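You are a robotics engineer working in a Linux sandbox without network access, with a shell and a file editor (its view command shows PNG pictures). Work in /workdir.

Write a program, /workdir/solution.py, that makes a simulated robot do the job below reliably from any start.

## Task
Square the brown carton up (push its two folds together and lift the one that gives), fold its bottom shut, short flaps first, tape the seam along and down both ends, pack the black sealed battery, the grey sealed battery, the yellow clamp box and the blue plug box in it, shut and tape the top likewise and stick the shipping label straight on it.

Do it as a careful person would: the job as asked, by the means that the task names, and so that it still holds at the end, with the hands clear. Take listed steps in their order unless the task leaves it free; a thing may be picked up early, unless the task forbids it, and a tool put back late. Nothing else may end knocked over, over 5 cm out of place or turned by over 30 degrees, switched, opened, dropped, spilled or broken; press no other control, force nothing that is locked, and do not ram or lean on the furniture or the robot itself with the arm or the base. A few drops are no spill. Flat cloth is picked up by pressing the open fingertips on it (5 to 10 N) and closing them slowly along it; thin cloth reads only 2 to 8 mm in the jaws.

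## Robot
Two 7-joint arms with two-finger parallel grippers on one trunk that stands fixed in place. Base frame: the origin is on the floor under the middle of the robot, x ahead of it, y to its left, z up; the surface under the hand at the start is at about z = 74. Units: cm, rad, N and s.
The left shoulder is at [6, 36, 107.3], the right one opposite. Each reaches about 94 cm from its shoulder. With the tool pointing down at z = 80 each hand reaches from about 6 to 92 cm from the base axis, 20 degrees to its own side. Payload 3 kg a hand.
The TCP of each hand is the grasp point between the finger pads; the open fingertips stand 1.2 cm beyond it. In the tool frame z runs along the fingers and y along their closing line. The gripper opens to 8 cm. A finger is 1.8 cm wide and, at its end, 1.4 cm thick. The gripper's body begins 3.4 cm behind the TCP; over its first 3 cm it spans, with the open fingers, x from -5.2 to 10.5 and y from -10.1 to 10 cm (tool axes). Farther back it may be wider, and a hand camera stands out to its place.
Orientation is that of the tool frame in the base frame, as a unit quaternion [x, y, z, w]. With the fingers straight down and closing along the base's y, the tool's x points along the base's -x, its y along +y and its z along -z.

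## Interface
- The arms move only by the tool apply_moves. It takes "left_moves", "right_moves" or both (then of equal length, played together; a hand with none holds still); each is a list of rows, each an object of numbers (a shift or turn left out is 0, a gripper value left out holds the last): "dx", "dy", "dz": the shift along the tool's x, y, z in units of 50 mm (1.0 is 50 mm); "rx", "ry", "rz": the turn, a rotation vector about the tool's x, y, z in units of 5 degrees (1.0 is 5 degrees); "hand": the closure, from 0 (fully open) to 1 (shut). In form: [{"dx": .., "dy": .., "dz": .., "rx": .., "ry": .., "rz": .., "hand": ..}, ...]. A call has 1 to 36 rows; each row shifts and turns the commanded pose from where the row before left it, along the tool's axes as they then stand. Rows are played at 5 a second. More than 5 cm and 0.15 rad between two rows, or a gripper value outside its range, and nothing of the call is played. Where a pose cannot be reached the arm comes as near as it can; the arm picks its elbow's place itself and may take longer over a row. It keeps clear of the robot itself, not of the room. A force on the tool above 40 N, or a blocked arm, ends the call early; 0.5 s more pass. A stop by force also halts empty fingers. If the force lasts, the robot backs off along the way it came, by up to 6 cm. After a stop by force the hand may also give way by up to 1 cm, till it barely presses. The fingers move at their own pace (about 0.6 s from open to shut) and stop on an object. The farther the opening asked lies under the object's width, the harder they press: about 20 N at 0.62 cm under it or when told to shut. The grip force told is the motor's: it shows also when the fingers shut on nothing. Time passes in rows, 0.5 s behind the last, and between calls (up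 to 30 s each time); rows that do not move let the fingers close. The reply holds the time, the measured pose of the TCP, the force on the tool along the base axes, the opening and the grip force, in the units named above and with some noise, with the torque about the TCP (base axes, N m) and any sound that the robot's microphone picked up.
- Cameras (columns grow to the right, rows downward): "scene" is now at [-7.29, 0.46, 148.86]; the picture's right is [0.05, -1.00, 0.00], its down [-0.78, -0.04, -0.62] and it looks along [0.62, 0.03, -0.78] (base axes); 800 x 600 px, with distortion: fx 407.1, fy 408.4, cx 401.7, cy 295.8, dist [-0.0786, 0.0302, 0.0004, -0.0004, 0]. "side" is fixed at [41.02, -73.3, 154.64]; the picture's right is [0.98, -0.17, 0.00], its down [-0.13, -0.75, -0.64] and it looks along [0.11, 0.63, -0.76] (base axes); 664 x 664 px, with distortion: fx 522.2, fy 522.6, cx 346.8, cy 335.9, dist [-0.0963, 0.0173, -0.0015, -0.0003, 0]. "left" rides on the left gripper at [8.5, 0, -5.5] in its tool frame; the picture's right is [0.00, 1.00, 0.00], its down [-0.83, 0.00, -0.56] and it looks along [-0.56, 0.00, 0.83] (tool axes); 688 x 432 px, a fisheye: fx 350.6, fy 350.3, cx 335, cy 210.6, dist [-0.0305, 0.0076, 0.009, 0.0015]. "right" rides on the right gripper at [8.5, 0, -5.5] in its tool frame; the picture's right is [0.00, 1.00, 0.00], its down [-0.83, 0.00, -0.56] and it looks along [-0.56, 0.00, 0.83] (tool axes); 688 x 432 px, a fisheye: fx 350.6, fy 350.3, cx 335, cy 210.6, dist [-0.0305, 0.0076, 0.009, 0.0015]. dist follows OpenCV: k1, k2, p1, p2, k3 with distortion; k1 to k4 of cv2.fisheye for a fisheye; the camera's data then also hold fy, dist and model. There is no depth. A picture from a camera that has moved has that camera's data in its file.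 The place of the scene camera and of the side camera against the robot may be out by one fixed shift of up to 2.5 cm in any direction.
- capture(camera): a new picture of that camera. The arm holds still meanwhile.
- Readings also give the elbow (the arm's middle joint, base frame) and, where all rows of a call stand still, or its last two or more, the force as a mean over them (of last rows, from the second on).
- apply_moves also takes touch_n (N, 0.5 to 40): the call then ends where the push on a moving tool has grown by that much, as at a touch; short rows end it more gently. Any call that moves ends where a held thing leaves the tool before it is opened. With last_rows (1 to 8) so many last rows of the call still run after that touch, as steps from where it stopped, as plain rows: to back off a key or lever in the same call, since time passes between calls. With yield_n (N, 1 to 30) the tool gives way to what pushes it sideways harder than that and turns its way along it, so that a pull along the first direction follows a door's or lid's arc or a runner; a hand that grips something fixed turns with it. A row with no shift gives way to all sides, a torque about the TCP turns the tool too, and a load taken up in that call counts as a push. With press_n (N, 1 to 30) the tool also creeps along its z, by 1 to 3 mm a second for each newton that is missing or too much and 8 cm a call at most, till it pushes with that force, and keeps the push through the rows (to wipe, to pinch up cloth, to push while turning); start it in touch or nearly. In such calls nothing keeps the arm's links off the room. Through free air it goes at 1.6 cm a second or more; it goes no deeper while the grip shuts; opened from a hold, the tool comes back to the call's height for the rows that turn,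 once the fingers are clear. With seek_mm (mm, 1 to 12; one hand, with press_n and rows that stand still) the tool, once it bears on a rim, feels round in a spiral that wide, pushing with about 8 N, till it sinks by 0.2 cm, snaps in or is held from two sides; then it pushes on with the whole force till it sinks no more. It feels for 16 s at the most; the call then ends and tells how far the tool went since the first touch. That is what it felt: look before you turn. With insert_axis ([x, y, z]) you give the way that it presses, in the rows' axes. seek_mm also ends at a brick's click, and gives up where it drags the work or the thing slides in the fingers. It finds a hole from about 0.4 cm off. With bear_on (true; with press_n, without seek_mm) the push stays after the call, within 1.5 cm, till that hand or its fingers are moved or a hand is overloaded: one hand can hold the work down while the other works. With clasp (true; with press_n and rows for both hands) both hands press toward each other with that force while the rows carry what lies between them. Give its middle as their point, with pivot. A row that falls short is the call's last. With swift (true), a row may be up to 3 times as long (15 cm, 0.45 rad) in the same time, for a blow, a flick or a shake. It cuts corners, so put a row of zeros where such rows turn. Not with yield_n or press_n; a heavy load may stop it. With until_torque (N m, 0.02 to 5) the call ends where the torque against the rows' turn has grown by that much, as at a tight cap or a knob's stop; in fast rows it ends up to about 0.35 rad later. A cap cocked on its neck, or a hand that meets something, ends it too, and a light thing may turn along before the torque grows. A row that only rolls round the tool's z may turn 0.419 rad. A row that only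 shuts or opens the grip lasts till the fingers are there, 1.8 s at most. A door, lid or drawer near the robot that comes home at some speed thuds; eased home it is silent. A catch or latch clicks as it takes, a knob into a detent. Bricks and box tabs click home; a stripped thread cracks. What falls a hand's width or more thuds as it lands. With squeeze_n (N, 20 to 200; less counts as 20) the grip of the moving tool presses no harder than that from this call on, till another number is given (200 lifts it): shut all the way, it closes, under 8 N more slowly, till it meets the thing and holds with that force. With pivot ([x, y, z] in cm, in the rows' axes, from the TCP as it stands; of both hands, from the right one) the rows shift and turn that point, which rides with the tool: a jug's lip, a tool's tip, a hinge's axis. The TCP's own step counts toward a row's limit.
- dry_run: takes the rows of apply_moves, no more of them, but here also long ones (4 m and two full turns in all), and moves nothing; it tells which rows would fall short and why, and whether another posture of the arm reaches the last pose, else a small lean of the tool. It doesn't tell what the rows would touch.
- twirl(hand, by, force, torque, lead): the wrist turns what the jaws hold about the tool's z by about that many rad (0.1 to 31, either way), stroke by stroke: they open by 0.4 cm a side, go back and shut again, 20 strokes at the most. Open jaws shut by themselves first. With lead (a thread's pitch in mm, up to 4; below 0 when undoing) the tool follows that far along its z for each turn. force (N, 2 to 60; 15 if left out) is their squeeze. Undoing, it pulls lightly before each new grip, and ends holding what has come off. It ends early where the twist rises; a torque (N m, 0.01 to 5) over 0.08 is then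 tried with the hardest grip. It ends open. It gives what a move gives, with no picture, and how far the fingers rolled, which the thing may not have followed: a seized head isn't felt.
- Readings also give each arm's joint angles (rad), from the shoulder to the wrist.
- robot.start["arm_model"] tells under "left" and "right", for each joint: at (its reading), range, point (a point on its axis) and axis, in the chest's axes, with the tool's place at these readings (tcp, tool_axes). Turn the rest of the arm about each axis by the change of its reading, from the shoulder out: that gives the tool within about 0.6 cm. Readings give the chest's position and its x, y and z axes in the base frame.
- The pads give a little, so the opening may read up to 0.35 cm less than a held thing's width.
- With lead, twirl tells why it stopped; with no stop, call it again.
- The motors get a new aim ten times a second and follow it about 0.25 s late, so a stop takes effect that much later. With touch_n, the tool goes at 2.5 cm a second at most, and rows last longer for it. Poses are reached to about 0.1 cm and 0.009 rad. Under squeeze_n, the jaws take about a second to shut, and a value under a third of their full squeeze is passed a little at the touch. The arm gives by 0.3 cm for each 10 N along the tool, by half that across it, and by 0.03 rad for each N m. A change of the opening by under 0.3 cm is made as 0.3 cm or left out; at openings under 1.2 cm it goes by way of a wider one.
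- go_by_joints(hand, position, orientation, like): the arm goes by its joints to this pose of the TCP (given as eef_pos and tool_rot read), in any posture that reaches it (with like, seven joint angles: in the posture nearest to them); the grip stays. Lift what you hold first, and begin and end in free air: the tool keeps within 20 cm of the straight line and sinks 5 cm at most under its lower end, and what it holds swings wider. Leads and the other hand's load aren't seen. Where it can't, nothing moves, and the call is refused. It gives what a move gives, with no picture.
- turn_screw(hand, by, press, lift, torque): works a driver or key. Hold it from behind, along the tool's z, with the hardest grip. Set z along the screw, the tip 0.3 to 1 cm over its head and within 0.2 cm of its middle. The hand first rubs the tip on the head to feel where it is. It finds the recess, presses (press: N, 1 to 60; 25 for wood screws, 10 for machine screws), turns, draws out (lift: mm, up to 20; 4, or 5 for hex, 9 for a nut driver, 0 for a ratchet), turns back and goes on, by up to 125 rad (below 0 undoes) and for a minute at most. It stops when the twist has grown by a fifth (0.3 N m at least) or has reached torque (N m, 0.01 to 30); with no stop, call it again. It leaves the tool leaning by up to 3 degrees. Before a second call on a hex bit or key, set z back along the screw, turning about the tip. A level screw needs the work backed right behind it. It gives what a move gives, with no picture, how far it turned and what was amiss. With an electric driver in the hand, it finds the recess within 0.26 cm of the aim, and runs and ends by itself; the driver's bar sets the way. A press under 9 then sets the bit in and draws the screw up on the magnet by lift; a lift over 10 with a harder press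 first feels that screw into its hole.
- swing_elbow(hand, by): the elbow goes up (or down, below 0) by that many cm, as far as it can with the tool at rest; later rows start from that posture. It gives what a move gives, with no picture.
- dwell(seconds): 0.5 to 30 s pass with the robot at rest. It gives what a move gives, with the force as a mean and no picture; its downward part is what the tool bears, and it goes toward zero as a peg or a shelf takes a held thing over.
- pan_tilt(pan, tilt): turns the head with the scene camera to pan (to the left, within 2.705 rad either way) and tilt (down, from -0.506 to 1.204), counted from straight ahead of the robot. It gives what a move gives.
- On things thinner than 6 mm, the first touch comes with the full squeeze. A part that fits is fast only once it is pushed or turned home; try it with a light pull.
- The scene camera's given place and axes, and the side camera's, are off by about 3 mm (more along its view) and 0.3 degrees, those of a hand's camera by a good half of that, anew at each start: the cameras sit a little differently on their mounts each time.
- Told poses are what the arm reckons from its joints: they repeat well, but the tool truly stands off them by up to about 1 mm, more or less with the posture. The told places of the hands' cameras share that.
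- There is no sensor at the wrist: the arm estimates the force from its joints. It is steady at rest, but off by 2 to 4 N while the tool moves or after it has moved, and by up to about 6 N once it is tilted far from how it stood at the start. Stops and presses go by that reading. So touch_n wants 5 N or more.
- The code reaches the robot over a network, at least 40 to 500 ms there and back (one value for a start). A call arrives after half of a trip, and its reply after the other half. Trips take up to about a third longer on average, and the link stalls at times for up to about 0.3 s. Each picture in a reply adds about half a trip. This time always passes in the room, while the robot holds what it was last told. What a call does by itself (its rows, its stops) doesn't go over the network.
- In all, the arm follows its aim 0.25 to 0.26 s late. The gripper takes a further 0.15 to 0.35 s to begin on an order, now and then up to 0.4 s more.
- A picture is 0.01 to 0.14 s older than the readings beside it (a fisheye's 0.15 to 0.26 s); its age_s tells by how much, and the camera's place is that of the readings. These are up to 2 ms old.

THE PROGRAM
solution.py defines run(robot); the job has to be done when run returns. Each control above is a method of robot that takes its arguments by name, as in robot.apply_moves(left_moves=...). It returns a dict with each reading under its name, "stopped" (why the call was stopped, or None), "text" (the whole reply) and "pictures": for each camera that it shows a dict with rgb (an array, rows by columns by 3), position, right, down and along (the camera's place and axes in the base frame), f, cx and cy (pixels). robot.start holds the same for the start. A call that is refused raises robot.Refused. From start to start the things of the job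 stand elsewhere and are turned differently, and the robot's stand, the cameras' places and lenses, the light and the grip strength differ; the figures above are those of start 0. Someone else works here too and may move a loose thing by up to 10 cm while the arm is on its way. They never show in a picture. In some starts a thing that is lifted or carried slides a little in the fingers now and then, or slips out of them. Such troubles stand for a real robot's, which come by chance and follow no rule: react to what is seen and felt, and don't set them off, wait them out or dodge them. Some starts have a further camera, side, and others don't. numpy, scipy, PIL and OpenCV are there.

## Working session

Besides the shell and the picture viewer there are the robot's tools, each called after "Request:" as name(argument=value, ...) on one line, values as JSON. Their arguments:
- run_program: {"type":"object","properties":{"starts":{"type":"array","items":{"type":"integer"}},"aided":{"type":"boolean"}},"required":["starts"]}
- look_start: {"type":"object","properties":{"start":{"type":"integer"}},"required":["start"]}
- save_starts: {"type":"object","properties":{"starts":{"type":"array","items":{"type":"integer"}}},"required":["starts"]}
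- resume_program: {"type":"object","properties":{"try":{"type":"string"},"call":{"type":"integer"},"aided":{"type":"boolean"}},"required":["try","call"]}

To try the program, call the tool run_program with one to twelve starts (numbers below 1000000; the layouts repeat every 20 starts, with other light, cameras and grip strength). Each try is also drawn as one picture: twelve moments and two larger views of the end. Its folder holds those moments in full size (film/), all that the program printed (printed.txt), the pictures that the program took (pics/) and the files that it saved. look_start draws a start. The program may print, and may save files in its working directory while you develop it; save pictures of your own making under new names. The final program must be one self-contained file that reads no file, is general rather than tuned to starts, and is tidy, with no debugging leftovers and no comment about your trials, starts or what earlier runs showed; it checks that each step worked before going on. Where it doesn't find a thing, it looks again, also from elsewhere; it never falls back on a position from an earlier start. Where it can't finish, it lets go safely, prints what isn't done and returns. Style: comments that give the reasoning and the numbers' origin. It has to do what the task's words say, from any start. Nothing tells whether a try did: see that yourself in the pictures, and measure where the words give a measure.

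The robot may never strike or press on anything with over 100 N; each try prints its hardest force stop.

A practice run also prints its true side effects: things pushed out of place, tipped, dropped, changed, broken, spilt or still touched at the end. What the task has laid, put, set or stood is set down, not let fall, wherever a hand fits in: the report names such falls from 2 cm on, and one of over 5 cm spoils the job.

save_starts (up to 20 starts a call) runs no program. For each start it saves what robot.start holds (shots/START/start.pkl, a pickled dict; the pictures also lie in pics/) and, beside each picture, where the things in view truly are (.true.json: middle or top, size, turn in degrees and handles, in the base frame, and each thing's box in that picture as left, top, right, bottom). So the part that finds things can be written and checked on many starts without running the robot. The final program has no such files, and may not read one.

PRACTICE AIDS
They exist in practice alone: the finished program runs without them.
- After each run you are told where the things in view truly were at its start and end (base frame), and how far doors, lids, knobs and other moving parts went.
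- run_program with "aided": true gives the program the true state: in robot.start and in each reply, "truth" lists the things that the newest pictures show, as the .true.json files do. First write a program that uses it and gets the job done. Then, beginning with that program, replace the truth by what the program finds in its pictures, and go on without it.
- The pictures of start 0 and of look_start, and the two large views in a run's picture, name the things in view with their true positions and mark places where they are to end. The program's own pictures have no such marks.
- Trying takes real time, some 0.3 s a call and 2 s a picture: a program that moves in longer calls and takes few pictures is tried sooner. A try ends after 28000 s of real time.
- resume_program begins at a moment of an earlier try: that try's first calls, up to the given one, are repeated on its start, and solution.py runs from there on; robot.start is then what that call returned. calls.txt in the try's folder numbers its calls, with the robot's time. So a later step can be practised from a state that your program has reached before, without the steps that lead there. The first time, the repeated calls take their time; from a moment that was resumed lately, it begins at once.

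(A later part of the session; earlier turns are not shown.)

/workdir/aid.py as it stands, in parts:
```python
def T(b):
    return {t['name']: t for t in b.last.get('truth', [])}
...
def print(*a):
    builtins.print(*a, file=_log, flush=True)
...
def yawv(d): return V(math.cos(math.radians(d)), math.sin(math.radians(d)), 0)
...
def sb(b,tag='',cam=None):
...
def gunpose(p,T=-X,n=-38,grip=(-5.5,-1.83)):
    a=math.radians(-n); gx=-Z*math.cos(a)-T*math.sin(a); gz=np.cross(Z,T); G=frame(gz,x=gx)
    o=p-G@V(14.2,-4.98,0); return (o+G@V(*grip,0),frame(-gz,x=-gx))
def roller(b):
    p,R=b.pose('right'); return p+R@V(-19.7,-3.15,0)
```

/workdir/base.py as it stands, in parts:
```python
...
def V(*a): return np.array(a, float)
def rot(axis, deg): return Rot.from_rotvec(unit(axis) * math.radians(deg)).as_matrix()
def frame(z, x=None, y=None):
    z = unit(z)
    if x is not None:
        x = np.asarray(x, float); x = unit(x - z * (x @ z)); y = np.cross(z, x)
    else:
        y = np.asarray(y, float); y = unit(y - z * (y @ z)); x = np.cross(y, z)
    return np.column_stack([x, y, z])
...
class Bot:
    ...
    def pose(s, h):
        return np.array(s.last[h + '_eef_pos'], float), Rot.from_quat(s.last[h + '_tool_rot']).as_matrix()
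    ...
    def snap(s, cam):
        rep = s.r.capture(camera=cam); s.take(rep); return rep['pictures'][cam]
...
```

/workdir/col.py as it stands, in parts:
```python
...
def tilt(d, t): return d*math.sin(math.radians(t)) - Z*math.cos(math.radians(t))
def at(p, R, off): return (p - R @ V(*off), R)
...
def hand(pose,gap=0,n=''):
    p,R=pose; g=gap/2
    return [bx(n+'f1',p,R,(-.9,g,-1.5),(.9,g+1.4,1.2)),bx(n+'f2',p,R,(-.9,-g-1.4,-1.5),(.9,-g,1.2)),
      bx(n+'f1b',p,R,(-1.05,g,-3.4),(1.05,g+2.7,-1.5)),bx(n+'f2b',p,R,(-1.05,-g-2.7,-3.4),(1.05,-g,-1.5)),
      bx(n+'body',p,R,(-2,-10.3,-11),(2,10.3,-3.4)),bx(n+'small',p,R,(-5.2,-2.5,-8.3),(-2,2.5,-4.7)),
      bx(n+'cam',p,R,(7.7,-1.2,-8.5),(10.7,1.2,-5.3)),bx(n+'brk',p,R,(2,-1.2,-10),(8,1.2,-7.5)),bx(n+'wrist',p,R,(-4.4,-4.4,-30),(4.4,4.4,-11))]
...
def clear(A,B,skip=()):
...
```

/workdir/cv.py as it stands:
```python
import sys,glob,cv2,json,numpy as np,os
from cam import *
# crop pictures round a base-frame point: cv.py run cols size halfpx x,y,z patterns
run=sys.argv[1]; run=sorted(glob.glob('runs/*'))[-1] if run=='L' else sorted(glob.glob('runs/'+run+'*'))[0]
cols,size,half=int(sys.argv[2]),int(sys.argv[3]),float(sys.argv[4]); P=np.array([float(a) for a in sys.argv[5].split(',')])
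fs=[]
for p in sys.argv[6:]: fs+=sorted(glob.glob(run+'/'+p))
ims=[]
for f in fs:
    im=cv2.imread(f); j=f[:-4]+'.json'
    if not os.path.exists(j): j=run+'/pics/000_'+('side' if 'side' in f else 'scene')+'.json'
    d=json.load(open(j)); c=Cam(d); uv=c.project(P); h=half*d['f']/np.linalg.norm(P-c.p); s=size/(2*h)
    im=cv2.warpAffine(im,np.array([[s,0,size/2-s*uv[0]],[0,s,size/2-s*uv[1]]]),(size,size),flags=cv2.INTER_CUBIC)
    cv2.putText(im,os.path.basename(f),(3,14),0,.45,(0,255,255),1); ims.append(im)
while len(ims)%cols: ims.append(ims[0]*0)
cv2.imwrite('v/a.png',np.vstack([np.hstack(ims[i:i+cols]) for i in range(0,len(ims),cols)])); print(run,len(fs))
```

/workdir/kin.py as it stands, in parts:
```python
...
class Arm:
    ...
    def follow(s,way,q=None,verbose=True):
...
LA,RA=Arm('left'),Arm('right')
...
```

```bash
cd /workdir && cat $(ls -d runs/* | tail -1)/log.txt; tail -1 $(ls -d runs/* | tail -1)/calls.txt; python3 cv.py L 3 450 20 44,3,93 'pics/*_scene.png'
```

```text
there B[49.4, 3.7, 92.1] y180 fb=90 kb=90 kt=2 lb=90 rb=90 | [-5.0, 0.6, 15.6] [1.0, -0.3, -3.8] 
    [15.12 -0.07 -4.98] [0.15, 0.07, 0.67] [67.4, 3.6, 102.5]
wall B[49.4, 3.6, 92.1] y180 fb=90 kb=90 kt=3 lb=90 rb=90 | [-4.3, 0.9, 21.8] [2.5, -1.5, -4.1] 
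    [13.46 -0.08 -5.01] [0.08, -0.34, 0.6] [65.6, 3.6, 102.5]
up1 B[49.4, 3.7, 92.1] y180 fb=90 kb=90 kt=2 lb=90 rb=90 | [-3.2, -0.6, 13.1] [2.7, -0.3, -5.6] 
    [13.51 -0.   -2.41] [0.23, -0.2, 0.7] [65.6, 3.7, 105.1]
up2 B[49.4, 3.6, 92.1] y180 fb=90 kb=90 kt=2 lb=90 rb=90 | [-2.7, -0.7, 15.0] [1.7, 0.0, -4.0] 
    [13.44 -0.08 -0.29] [0.19, -0.23, 0.48] [65.6, 3.6, 107.2]
corner B[49.4, 3.5, 92.1] y180 fb=90 kb=90 kt=3 lb=90 rb=90 | [-4.7, 0.7, 21.6] [0.9, -0.4, -2.6] 
    [12.43 -0.04  1.1 ] [0.16, -0.06, 0.58] [64.7, 3.6, 108.6]
1 B[49.4, 3.6, 92.1] y180 fb=90 kb=90 kt=2 lb=90 rb=90 | [-3.8, 0.0, 13.5] [-0.5, -0.3, 3.7] 
    [ 1.18 -0.    1.25] [0.17, 0.02, 0.36] [53.4, 3.6, 108.8]
left up B[49.4, 3.6, 92.1] y180 fb=90 kb=90 kt=2 lb=90 rb=90 | [0.8, -0.7, -0.3] [0.9, -0.9, 5.2] 
    [ 1.13 -0.05  1.25] [-0.03, -0.04, 0.5] [53.4, 3.6, 108.8]
left aside B[49.4, 3.2, 92.1] y180 fb=90 ft=-1 kb=90 lb=90 rb=90 | [-0.6, 4.6, 13.8] [0.5, -0.9, 4.2] 
    [ 1.03 -0.14  1.24] [-0.05, 0.08, 0.53] [53.3, 3.6, 108.7]
-12 B[49.4, 3.2, 92.1] y180 fb=90 ft=-1 kb=90 lb=90 rb=90 | [-1.8, 2.1, 16.4] [-0.6, -0.2, -1.7] 
    [-12.03   0.     1.25] [0.06, -0.23, 0.51] [29.6, 3.7, 106.9]
corner B[49.4, 3.2, 92.1] y180 fb=90 ft=-1 kb=90 kt=5 rb=90 | [-1.3, 2.6, 16.4] [-5.4, -0.1, 9.4] 
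    [-12.77   0.07   1.11] [-0.15, -1.14, 0.34] [26.8, 3.8, 105.3]
down B[49.4, 3.2, 92.1] y180 fb=90 ft=-1 kb=90 kt=5 rb=90 | [-1.1, 1.5, 15.9] [-2.8, -0.3, 10.2] 
    [-12.25   0.28  -3.34] [0.05, -2.1, 0.4] [27.1, 3.8, 102.0]
45 B[49.4, 3.2, 92.1] y180 fb=90 ft=-1 kb=90 kt=5 rb=90 | [-1.3, 2.3, 15.9] [-2.5, 0.3, 11.6] 
    [-11.96   0.31  -3.41] [0.17, -2.09, 0.58] [30.5, 3.8, 104.1]
[('heard', 'rip')]
38 B[49.4, 3.2, 92.1] y180 fb=90 ft=-1 kb=90 kt=5 rb=90 | [-1.2, 2.2, 16.2] [-2.5, -1.4, 12.4] 
    [-11.77   0.38  -3.39] [0.41, -2.32, 0.47] [32.5, 3.9, 105.0]
[]
32 B[49.4, 3.2, 92.1] y180 fb=90 ft=-1 kb=90 kt=5 rb=90 | [-0.6, 1.5, 15.8] [-2.0, 0.0, 15.2] 
    [-11.55   0.42  -3.45] [0.01, -2.23, 0.34] [34.3, 3.9, 105.7]
[('heard', 'rip')]
26 B[49.4, 3.2, 92.1] y180 fb=90 ft=-1 kb=90 kt=5 rb=90 | [-0.1, 1.4, 15.3] [-1.8, 0.0, 19.4] 
    [-11.31   0.5   -3.34] [0.2, -2.8, 0.64] [36.1, 3.9, 106.2]
[]
off B[49.4, 3.2, 92.1] y180 fb=90 ft=-1 kb=90 kt=5 rb=90 | [-1.2, 1.9, 16.1] [2.6, -0.8, 11.7] 
    [-13.48   0.26  -3.76] [0.11, -2.36, 0.71] [33.1, 3.8, 105.7]
off2 B[49.4, 3.2, 92.1] y180 fb=90 ft=-1 kb=90 kt=5 rb=90 | [-0.9, 2.0, 16.1] [1.4, -0.5, 1.0] 
    [-16.55   0.04  -2.6 ] [0.3, -0.64, 0.75] [30.8, 3.7, 106.7]
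138 284.0 s capture
runs/035_start5 6
```

View /workdir/v/a.png

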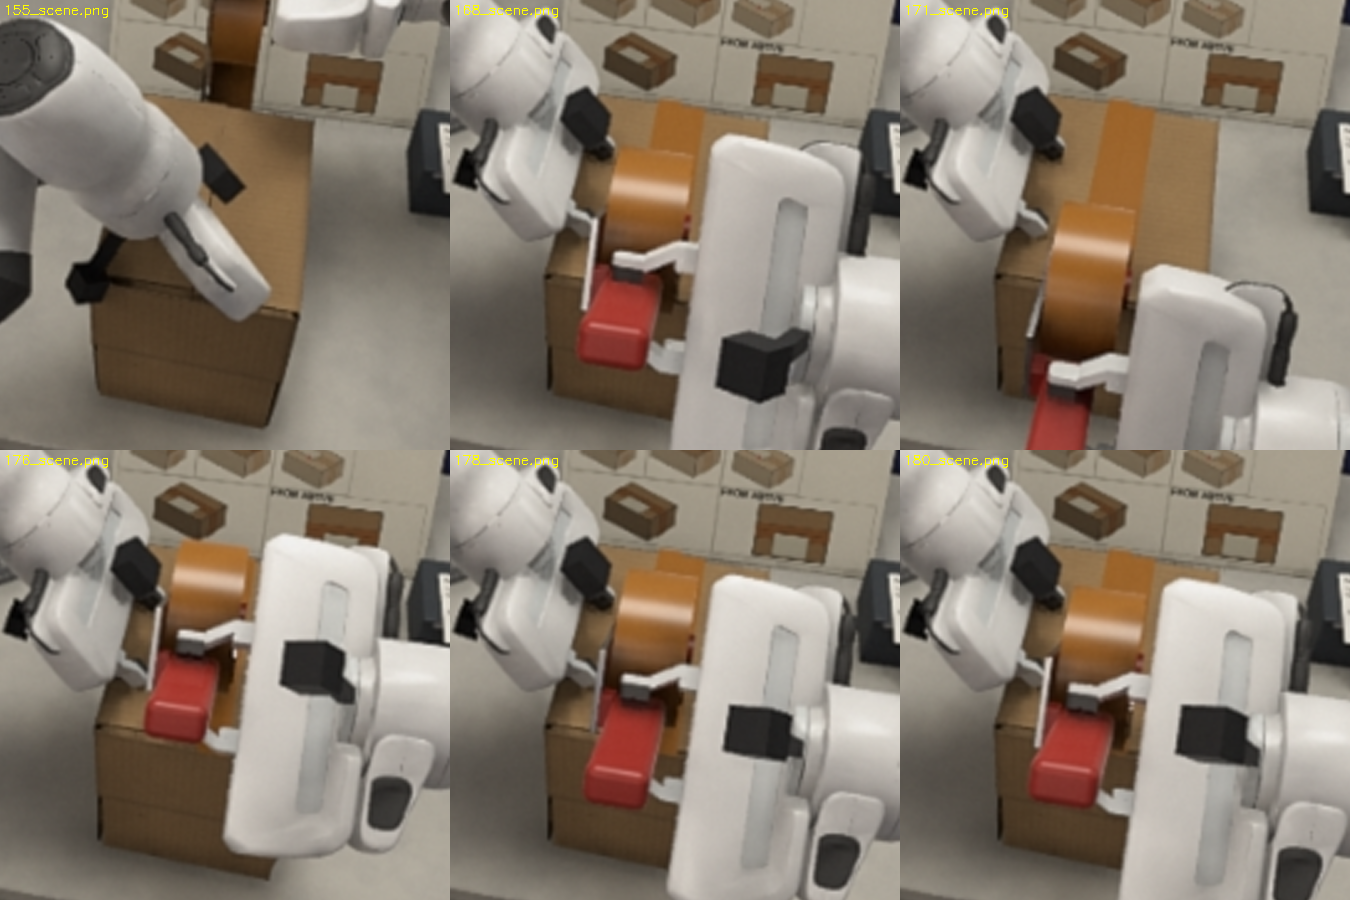

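```bash
cd /workdir && tail -28 runs/035_start5/calls.txt | head -18 | tr '\n' ';'; grep -i -c rip runs/035_start5/printed.txt
cat >> aid.py <<'E'
def gtrue(b,c):
    g=T(b).get('red tape gun')
    if not g: return None
    m=V(*g['centre']); h=V(*g['handles'][0]); d=h-m; l=math.degrees(math.atan2(-d[0],d[2]))-11.0; a=math.radians(l)
    return 'lean %.0f'%l, np.round(m+V(14.2*math.sin(a)-4.98*math.cos(a),0,-14.2*math.cos(a)-4.98*math.sin(a))-c,1)
E
cat > e9.py <<'E'
def run(robot):
    b = Bot(robot); top=18.83; c=V(49.1,3.4,74); b.snap('scene')
    def Gp(x,h,l=8,y=0): return gunpose(c+x*X+y*Y+(top+h)*Z,n=-l)
    def go(t,*w,**k):
        r=b.go(right=list(w),**{**dict(step=.6,turn=3),**k}); print(t,np.round(roller(b)-c-top*Z,1),*gtrue(b,c+top*Z),b.last['right_force'],b.last['right_wrist_torque'][1],r.get('heard'),r['stopped'] or ''); return r
    go(-5,Gp(-5,1.05,20),step=.8)
    go(-12,Gp(-12.3,1.1,50),step=.8)
    go('corner',Gp(-13.2,.9,52),Gp(-13.9,0,55),Gp(-13.8,-.8,55))
    go('in',Gp(-13.2,-1.5,55))
    go('d3',Gp(-13.2,-3.5,55))
    go('down',Gp(-13.2,-5.5,55))
    for l in (48,42,38,34,30):
        if go(l,Gp(-13.2,-5.5,l),turn=2)['stopped']: break
    go('off',Gp(-15,-5.5,30))
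    go('off2',Gp(-17,-3,30))
    go('off3',Gp(-18,0,30,-8),step=1); b.snap('scene'); sb(b)
E
cat base.py camlib.py aid.py e9.py > solution.py
```

```text
111 238.5 s apply_moves;112 240.6 s apply_moves;113 241.7 s apply_moves;114 241.8 s capture;115 243.9 s apply_moves;116 245.1 s apply_moves;117 246.9 s apply_moves;118 248.5 s apply_moves;119 250.2 s apply_moves;120 253.9 s apply_moves;121 254.0 s capture;122 255.3 s apply_moves;123 258.3 s apply_moves;124 260.0 s apply_moves;125 267.6 s apply_moves;126 267.7 s capture;127 270.2 s apply_moves;128 272.7 s apply_moves;0
```

Request:
resume_program(try="035_start5", call=124, aided=true)

```text
start 5: the program ran to its end; ended at 288 s after 16 calls; force stops 0; side effects: pk carton front bottom is still touched; pk gun is still touched; picture: runs/036_start5/film.png
truly, at the start (base frame, cm): brown carton middle [49.0, 13.3, 74.2], turned -86.0 degrees; black sealed battery middle [53.5, 33.4, 76.9], turned 175.0 degrees; brown carton inside top [44.5, 13.0, 82.8], turned -86.0 degrees; grey sealed battery middle [73.4, 32.6, 76.9], turned -49.0 degrees; yellow clamp box middle [46.4, 51.3, 76.0], turned 40.0 degrees; blue plug box middle [70.5, 16.9, 76.2], turned -33.0 degrees; shipping label middle [70.5, -25.0, 81.5], turned -90.0 degrees; brown carton back top flap middle [59.5, -3.0, 75.2], turned to 0.0 degrees (shut 90.0, open 0.0); brown carton back wall middle [50.1, -3.6, 75.2], turned to 178.0 degrees (shut 90.0, open 0.0); brown carton front top flap middle [58.3, 13.9, 74.2], turned to 0.0 degrees (shut 90.0, open 0.0); brown carton left top flap middle [57.7, 17.4, 74.9], turned to 0.0 degrees (shut 90.0, open 0.0); brown carton back bottom flap middle [40.7, -4.2, 75.2],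 turned to 0.0 degrees (shut 90.0, open 0.0); brown carton left wall middle [48.8, 16.8, 74.9], turned to 2.0 degrees (shut 90.0, open 0.0); label feeder middle [73.1, -25.0, 77.7], turned -90.0 degrees; carton leaflet middle [92.9, 0.0, 87.3], turned -90.0 degrees; brown carton front bottom flap middle [39.6, 12.7, 74.2], turned to 0.0 degrees (shut 90.0, open 0.0)
truly, at the end (base frame, cm): brown carton middle [49.7, 11.9, 87.6], turned 180.0 degrees; black sealed battery middle [76.0, 48.1, 76.9], turned 180.0 degrees; brown carton inside top [49.7, 3.2, 92.1], turned 180.0 degrees; grey sealed battery middle [73.4, 32.6, 76.9], turned -49.0 degrees; yellow clamp box middle [46.4, 51.3, 76.0], turned 40.0 degrees; blue plug box middle [70.5, 16.9, 76.2], turned -33.0 degrees; shipping label middle [70.5, -25.0, 81.5], turned -90.0 degrees; brown carton front bottom flap middle [49.7, 7.6, 92.7], turned to 90.3 degrees (shut 90.0, open 0.0); red tape gun middle [28.3, -4.6, 107.2], turned -1.0 degrees; brown carton right bottom flap middle [41.5, 3.1, 92.3], turned to 90.0 degrees (shut 90.0, open 0.0); brown carton back bottom flap middle [49.0, -1.1, 92.7], turned to 90.1 degrees (shut 90.0, open 0.0); brown carton right wall middle [37.2, 3.2, 87.6], turned to 87.8 degrees (shut 90.0, open 0.0); brown carton front top flap middle [49.7, 12.0, 78.3], turned to -0.9 degrees (shut 90.0, open 0.0); brown carton back wall middle [49.0, -5.4, 87.6], turned to 92.2 degrees (shut 90.0, open 0.0); brown carton right top flap middle [37.2, 3.3, 78.6], turned to -0.0 degrees (shut 90.0, open 0.0); brown carton left top flap middle [61.5, 3.2, 78.6], turned to 0.1 degrees (shut 90.0, open 0.0)
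truly, parts that move: brown carton back top flap turns from 90 (shut) to 0 (open) degrees: 0 at the start, 0 to 4.7 on the way, 4.6 at the end; brown carton back wall turns from 90 (shut) to 0 (open) degrees: 178 at the start, 92.2 to 178 on the way, 92.2 at the end; brown carton front top flap turns from 90 (shut) to 0 (open) degrees: 0 at the start, -1.4 to 1.7 on the way, -0.9 at the end; brown carton left top flap turns from 90 (shut) to 0 (open) degrees: 0 at the start, 0 to 0.2 on the way, 0.1 at the end; brown carton back bottom flap turns from 90 (shut) to 0 (open) degrees: 0 at the start, 0 to 90.3 on the way, 90.1 at the end; brown carton left wall turns from 90 (shut) to 0 (open) degrees: 2 at the start, 2 to 2 on the way, 2 at the end; brown carton front bottom flap turns from 90 (shut) to 0 (open) degrees: 0 at the start, 0 to 90.3 on the way, 90.3 at the end; brown carton right bottom flap turns from 90 (shut) to 0 (open) degrees: 90 at the start, 90 to 90 on the way, 90 at the end
```

```bash
cd /workdir && cat $(ls -d runs/* | tail -1)/log.txt; tail -1 $(ls -d runs/* | tail -1)/calls.txt; python3 cv.py L 2 500 20 44,3,93 'pics/*_scene.png'
```

```text
-5 [-4.5  0.2  1.3] lean 21 [-4.7  0.2  1.1] [2.2, -0.1, 6.1] -0.33 rip, rip 
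-12 [-12.1   0.1   1.1] lean 51 [-11.9   0.1   1.2] [1.1, 0.1, 0.4] -0.09 rip, rip, rip 
corner [-13.7   0.2  -1. ] lean 55 [-13.8   0.1  -1.1] [-0.4, -0.1, -3.4] 0.18 None 
in [-13.4   0.2  -1.9] lean 53 [-13.7   0.2  -2.1] [-3.7, 0.5, -3.1] 0.62 None 
d3 [-13.4   0.1  -3.8] lean 54 [-13.5   0.1  -4.1] [-3.4, 0.2, -3.1] 0.77 rip 
down [-13.4   0.2  -5.8] lean 54 [-13.5   0.2  -6.1] [-3.2, 0.0, -2.8] 0.81 None 
48 [-13.4   0.2  -5.8] lean 46 [-13.6   0.1  -6. ] [-4.1, -1.4, -4.6] 0.76 None 
42 [-13.4   0.2  -5.8] lean 40 [-13.7   0.1  -6. ] [-5.6, 0.4, -4.0] 1.01 snap 
38 [-13.6   0.1  -5.8] lean 37 [-13.7   0.1  -5.9] [-5.3, -0.5, -3.2] 1.07 None 
34 [-13.6   0.2  -5.6] lean 32 [-13.9   0.1  -5.8] [-9.9, -0.5, 0.6] 1.05 None 
30 [-13.8   0.3  -5.5] lean 27 [-14.4   0.2  -5.7] [-14.6, 0.2, 6.8] 1.19 None 
off [-14.8   0.1  -5.6] lean 29 [-15.3   0.   -5.9] [0.0, -1.4, -5.1] 0.24 None 
off2 [-16.9   0.1  -3.2] lean 29 [-17.3   0.   -3.4] [-0.1, -0.3, -4.7] 0.45 None 
off3 [-17.8  -7.9  -0.2] lean 29 [-18.3  -8.   -0.5] [0.1, -1.2, -4.1] 0.33 None 
 B[49.7, 3.2, 92.1] y180 fb=90 kb=90 rb=90 | [3.3, 0.7, 15.8] [0.1, -1.2, -4.1] 
140 287.7 s capture
runs/036_start5 2
```

View /workdir/v/a.png

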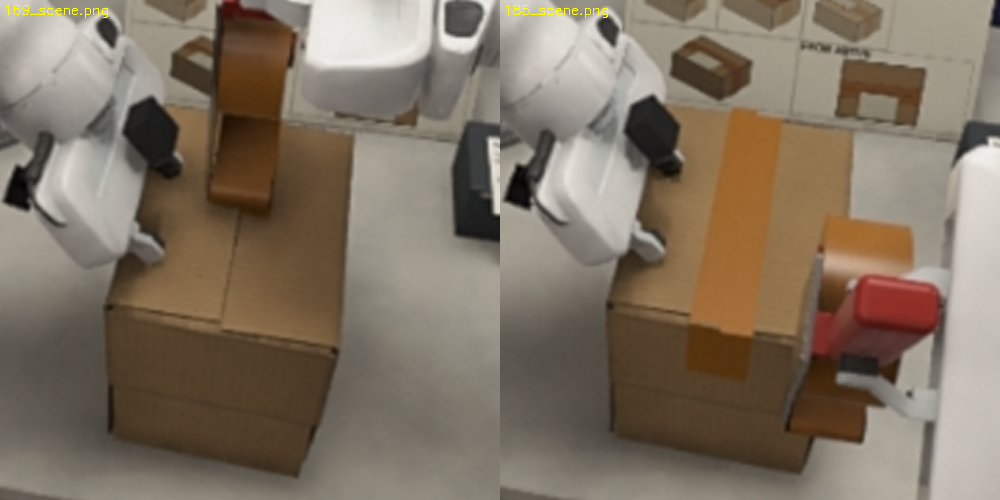

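```bash
cd /workdir && cat k2.py; sed -n '/^def clasp_pose/,/^def run/p;/^def run/,$p' runs/018_start5/solution.py | tail -32; python3 -c "
from kin import *
print(LA.rng.T, RA.rng.T)"
```

```text
from kin import *
def clasp(sg,c,half,roll,slope):
    # sg=+1 left hand (at +Y); roll: camera up=0, forward=+90, robot=-90, down=-180; slope: about tool y
    R=rot(Y,roll)@frame(-sg*Y,x=Z); R=R@rot(Y,-slope)
    return (c+sg*half*Y-R@V(0,0,1.2),R)
for name,seq,half in [('up->fwd',[(0,8.85,15),(30,16,15),(60,17.6,15),(90,13.6,15)],12.35),('robot->up',[(-90,11.5,0),(-60,16,0),(-30,17.6,0),(0,13.6,0)],12.35),
   ('down->up',[(-180,11,-20),(-150,16,-15),(-120,19,-8),(-90,19,0),(-60,19,8),(-30,15,15),(0,7.6,20)],8.85),('up->down',[(0,13,15),(-45,19,8),(-90,19,0),(-135,19,-10),(-180,6,-45)],8.85)]:
  for x,y in [(52,14)]:
    for sg,A in ((1,LA),(-1,RA)):
        print(name,sg,x,y)
        r0=seq[0]
        pre=[(V(x,y+sg*25,100),rot(Y,0)@frame(tilt(-sg*Y,40),x=-X) if r0[0]<-45 else frame(tilt(-sg*Y,20),x=-sg*Y)),clasp(sg,V(x,y,90),half+6,r0[0],r0[2])]
        A.follow(pre+[clasp(sg,V(x,y,74+h),half,r,s) for r,h,s in seq])
def clasp_pose(sg,c,half,roll,slope,ax=Y):
    R=rot(ax,roll)@frame(-sg*ax,x=Z)@rot(Y,-slope)
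    return at(c+sg*half*ax,R,(0.9*np.sign(slope),0,1.2))
def run(robot):
def run(robot):
    b = Bot(robot); b.snap('scene')
    o,u,v = cframe(b); st(b,'start'); ax=-u
    c=o+8.85*Z
    b.go(right=(b.cmd['right'][0]+5*Z,None))
    b.go(left=(c+24*ax+14*Z,frame(tilt(-ax,25),x=-X)), right=(c-22*ax+14*Z,frame(tilt(ax,25),x=-X+ax)),step=4.5,turn=8)
    def both(half,dz=0): return dict(left=clasp_pose(1,c+dz*Z,half,-20,15,ax),right=clasp_pose(-1,c+dz*Z,half,-20,15,ax))
    b.go(**both(17,4),hand=0.1,step=4.5,turn=8); b.go(**both(12.9)); st(b,'near'); b.show()
    r=b.go(**{h:[w]*4 for h,w in both(12.9).items()},press_n=12,clasp=True); st(b,'clasp'); print(r['text'])
    b.still(n=3); b.show()
    l0,r0=b.pose('left'),b.pose('right'); b.cmd=dict(left=l0,right=r0)
    def turn(p,a,h): Q=rot(ax,a); return (c+(h-8.85)*Z+Q@(p[0]-c),Q@p[1])
    for seq in ([(0,10.5),(15,13.7),(30,16),(45,17.4)],[(60,17.6),(75,16.8),(90,14.6)]):
        b.go(left=[turn(l0,*s) for s in seq], right=[turn(r0,*s) for s in seq], step=2.5, turn=5); st(b,'turn %s'%(seq[-1],))
    b.snap('side'); b.snap('scene'); print(th(b,'brown carton'))
    l1,r1=b.cmd['left'],b.cmd['right']
    b.go(left=(l1[0]-.9*Z,l1[1]), right=(r1[0]-.9*Z,r1[1]), step=.4); st(b,'down')
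    b.go(left=(l1[0]-.9*Z+ax*1.,l1[1]), right=(r1[0]-.9*Z-ax*1.,r1[1]), step=.4); st(b,'release')
    b.go(left=(l1[0]+2*Z+ax*6,l1[1]), right=(r1[0]+2*Z-ax*6,r1[1]), step=2); st(b,'away')
    b.take(robot.dwell(seconds=2)); st(b,'dwell','scene side')
    for t in T(b).values():
        if t['name'].startswith('brown'): print({k:v for k,v in t.items() if k not in('box','moves','shut_open')})
[[-2.86234 -1.72788 -2.86234  0.10472 -2.86234 -0.57596 -3.64774]
 [ 2.86234  1.72788  2.86234  3.03687  2.86234  3.12414  2.07694]] [[-2.86234 -1.72788 -2.86234  0.10472 -2.86234 -0.57596 -3.64774]
 [ 2.86234  1.72788  2.86234  3.03687  2.86234  3.12414  2.07694]]
```

```bash
cd /workdir && cat > k3.py <<'E'
from col import *
from kin import LA,RA
c=V(51,3,74)
def cp(sg,c,half,roll,slope):
    R=rot(Y,roll)@frame(-sg*Y,x=Z)@rot(Y,-slope)
    return at(c+sg*(half+.9*abs(math.sin(math.radians(slope))))*Y,R,(0,0,1.2))
def hh(th):
    t=math.radians(th); return max(12.35*math.sin(t)+11.2*math.cos(t),12.35*math.sin(t)-7.6*math.cos(t))+1
T=[(V(51,3,73),)]
tab=[('table',V(50,0,73),np.eye(3),V(60,60,1))]
for sg,A,r0,s0,s1 in ((1,LA,160,-30,22),(-1,RA,20,20,-30)):
    way=[(V(50,3+sg*22,100),frame(tilt(-sg*Y,35),x=Y) if sg>0 else frame(tilt(Y,25),x=-X+Y))]
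    for th in (0,45,90,135,180):
        way.append(cp(sg,c+(hh(th)-(th in(0,180)))*Z,8.85,r0-th,s0+(s1-s0)*th/180))
        if th in (0,135,180): print(th,clear(hand(way[-1],7),tab))
    A.follow(way)
E
python3 k3.py
```

```text
0 5.1 cam/table
135 9.6 body/table
180 4.0 body/table
[ 50.  25. 100.] err 0.0 0 q [ 0.5  -0.19 -0.42  2.52  0.71  0.88 -1.98] m4 0.46 elb [  9.  38. 140.] wr [ 42.  34. 119.]
[51. 13. 86.] err 0.0 0 q [ 0.51  0.31 -0.28  2.46  1.8   1.03 -3.09] m7 0.49 elb [ 22.  30. 135.] wr [ 44.  27. 102.]
[51. 13. 92.] err 0.0 14 q [ 0.81  0.32 -0.68  2.55  1.99  1.49 -3.65] m7 0.00 elb [ 21.  28. 135.] wr [ 42.  31. 102.]
[51. 13. 87.] err 2.9 29 q [ 1.43  1.5  -1.13  2.48  2.86  2.5  -3.65] m5 0.00 elb [ 18.   6. 106.] wr [42. 33. 92.]
[51. 13. 89.] err 6.6 68 q [ 1.56  1.73 -1.27  2.51  2.86  2.56 -3.65] m2 0.00 elb [ 14.   5. 100.] wr [42. 33. 95.]
[51. 13. 82.] err 10.9 106 q [ 1.92  1.73 -1.21  2.6   2.86  2.27 -3.65] m2 0.00 elb [  3.   4. 100.] wr [37. 24. 95.]
0 7.4 body/table
135 5.6 body/table
180 1.5 cam/table
[ 50. -19. 100.] err 0.0 0 q [ 0.18 -0.16  0.09  2.49  0.63  0.8   0.56] m4 0.55 elb [  9. -35. 140.] wr [ 41. -26. 119.]
[51. -7. 86.] err 0.0 0 q [0.1  0.48 0.16 2.25 1.51 1.16 0.81] m4 0.57 elb [ 28. -32. 131.] wr [ 49. -25. 100.]
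[51. -7. 92.] err 0.0 0 q [ 0.02  0.36  0.21  2.38  1.75  1.29 -0.05] m4 0.66 elb [ 25. -34. 134.] wr [ 46. -27. 102.]
[51. -7. 87.] err 0.0 0 q [-0.02  0.61  0.2   2.22  1.6   1.47 -0.9 ] m4 0.68 elb [ 31. -35. 129.] wr [ 50. -28.  95.]
[51. -7. 89.] err 0.0 0 q [-0.02  0.54  0.22  2.15  1.36  1.41 -1.51] m4 0.84 elb [ 29. -35. 130.] wr [ 53. -27. 100.]
[51. -7. 82.] err 0.0 0 q [ 0.05  0.54  0.26  2.2   1.36  0.98 -2.25] m4 0.83 elb [ 29. -33. 130.] wr [ 50. -22.  99.]
```

```bash
cd /workdir && cat > e9.py <<'E'
def cp(sg,c,half,roll,slope):
    R=rot(Y,roll)@frame(-sg*Y,x=Z)@rot(Y,-slope)
    return at(c+sg*(half+.9*abs(math.sin(math.radians(slope))))*Y,R,(0,0,1.2))
def run(robot):
    b = Bot(robot); c=V(49.4,3.25,74)
    grip=V(46.03,-35.32,76.95); R=frame(-Z,x=-yawv(35)); p,RL=b.cmd['left']=b.pose('left')
    r=b.go(right=[gunpose(V(46,-22,95),n=-30),(grip+28*Z,R),(grip+1*Z,R)],left=[(p+5*Z,RL),(p+8*Z+12*Y,RL),(p+8*Z+16*Y,RL)],step=3.5)
    if r['stopped']: return
    b.go(right=(grip,R),step=.5); b.grip('right',.4); b.go(right=(grip+18*Z,R),step=4); b.snap('scene'); print(th(b,'red tape gun'))
    def hh(th):
        t=math.radians(th); return max(12.35*math.sin(t)+11.2*math.cos(t),12.35*math.sin(t)-7.6*math.cos(t))
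    def both(th,half,dz=0): 
        return [cp(sg,c+(hh(th)+dz)*Z,half,th-180,-30+52*th/180) for sg in (1,-1)]
    def go(tag,*a,**k):
        w=[both(*x) for x in a]; r=b.go(left=[x[0] for x in w],right=[x[1] for x in w],**k); sb(b,tag); print('   ',b.last['left_joint angles'],b.last['right_joint angles'],th(b,'brown carton')); return r['stopped']
    b.go(right=[(c-24*Y+24*Z,frame(tilt(Y,50),x=-X))],step=4,turn=8)
    if go('pre',(0,15,7),hand=.1,step=4,turn=8): return
    if go('near',(0,9.8),step=2): return
    if go('clasp',(0,8.45),step=.4): return
    for a in (range(0,91,15),range(105,181,15)):
        if go(a[-1],*[(t,8.45,1.2) for t in a],step=2,turn=6): return
    go('down',(180,8.45,0.1),step=.4); go('free',(180,9.6,.1),step=.5); go('away',(180,14,5),step=2); sb(b,'','scene side')
    for t in T(b).values():
        if t['name'].startswith('brown'): print({k:v for k,v in t.items() if k in('name','centre','pivot','top')})
E
cat base.py camlib.py aid.py e9.py > solution.py
```

```text
(no output)
```

Request:
resume_program(try="036_start5", call=140, aided=true)

```text
start 5: the program ran to its end; ended at 290 s after 1 calls; force stops 0; side effects: pk gun is still touched; picture: runs/037_start5/film.png
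truly, at the start (base frame, cm): brown carton middle [49.0, 13.3, 74.2], turned -86.0 degrees; black sealed battery middle [53.5, 33.4, 76.9], turned 175.0 degrees; brown carton inside top [44.5, 13.0, 82.8], turned -86.0 degrees; grey sealed battery middle [73.4, 32.6, 76.9], turned -49.0 degrees; yellow clamp box middle [46.4, 51.3, 76.0], turned 40.0 degrees; blue plug box middle [70.5, 16.9, 76.2], turned -33.0 degrees; shipping label middle [70.5, -25.0, 81.5], turned -90.0 degrees; brown carton back top flap middle [59.5, -3.0, 75.2], turned to 0.0 degrees (shut 90.0, open 0.0); brown carton back wall middle [50.1, -3.6, 75.2], turned to 178.0 degrees (shut 90.0, open 0.0); brown carton front top flap middle [58.3, 13.9, 74.2], turned to 0.0 degrees (shut 90.0, open 0.0); brown carton left top flap middle [57.7, 17.4, 74.9], turned to 0.0 degrees (shut 90.0, open 0.0); brown carton back bottom flap middle [40.7, -4.2, 75.2], turned to 0.0 degrees (shut 90.0, open 0.0); brown carton left wall middle [48.8, 16.8, 74.9], turned to 2.0 degrees (shut 90.0, open 0.0); label feeder middle [73.1, -25.0, 77.7], turned -90.0 degrees; carton leaflet middle [92.9, 0.0, 87.3], turned -90.0 degrees; brown carton front bottom flap middle [39.6, 12.7, 74.2], turned to 0.0 degrees (shut 90.0, open 0.0)
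truly, at the end (base frame, cm): brown carton middle [49.6, 11.9, 87.6], turned 180.0 degrees; black sealed battery middle [76.0, 48.1, 76.9], turned 180.0 degrees; brown carton inside top [49.6, 3.2, 92.1], turned 180.0 degrees; grey sealed battery middle [73.4, 32.6, 76.9], turned -49.0 degrees; yellow clamp box middle [46.4, 51.3, 76.0], turned 40.0 degrees; blue plug box middle [70.5, 16.9, 76.2], turned -33.0 degrees; shipping label middle [70.5, -25.0, 81.5], turned -90.0 degrees; brown carton front bottom flap middle [49.6, 7.6, 92.7], turned to 90.3 degrees (shut 90.0, open 0.0); red tape gun middle [39.6, -17.7, 109.0], turned -1.0 degrees; brown carton right bottom flap middle [41.4, 3.1, 92.3], turned to 90.0 degrees (shut 90.0, open 0.0); brown carton back bottom flap middle [48.9, -1.1, 92.7], turned to 90.1 degrees (shut 90.0, open 0.0); brown carton right wall middle [37.1, 3.3, 87.6], turned to 87.8 degrees (shut 90.0, open 0.0); brown carton back wall middle [48.9, -5.4, 87.6], turned to 92.2 degrees (shut 90.0, open 0.0); brown carton front top flap middle [49.6, 12.0, 78.3], turned to -0.6 degrees (shut 90.0, open 0.0); brown carton right top flap middle [37.1, 3.3, 78.7], turned to -0.0 degrees (shut 90.0, open 0.0); brown carton back top flap middle [48.9, -5.3, 78.3], turned to 1.9 degrees (shut 90.0, open 0.0)
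truly, parts that move: brown carton back top flap turns from 90 (shut) to 0 (open) degrees: 0 at the start, 0 to 4.7 on the way, 1.9 at the end; brown carton back wall turns from 90 (shut) to 0 (open) degrees: 178 at the start, 92.2 to 178 on the way, 92.2 at the end; brown carton front top flap turns from 90 (shut) to 0 (open) degrees: 0 at the start, -1.4 to 0 on the way, -0.6 at the end; brown carton left top flap turns from 90 (shut) to 0 (open) degrees: 0 at the start, 0 to 0 on the way, 0 at the end; brown carton back bottom flap turns from 90 (shut) to 0 (open) degrees: 0 at the start, 0 to 90.3 on the way, 90.1 at the end; brown carton left wall turns from 90 (shut) to 0 (open) degrees: 2 at the start, 2 to 2 on the way, 2 at the end; brown carton front bottom flap turns from 90 (shut) to 0 (open) degrees: 0 at the start, 0 to 90.3 on the way, 90.3 at the end; brown carton right bottom flap turns from 90 (shut) to 0 (open) degrees: 90 at the start, 90 to 90 on the way, 90 at the end
```

```bash
cd /workdir && cat $(ls -d runs/* | tail -1)/log.txt | cut -c1-230; tail -1 $(ls -d runs/* | tail -1)/calls.txt
```

```text
SHORT ['right hand out of reach, approached as far as the arm can: row 6 (row 6: joint 2, 5, 6 at its end (1 is at the shoulder); short by 2.3 cm and 0.0 rad)']
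141 290.1 s apply_moves
```

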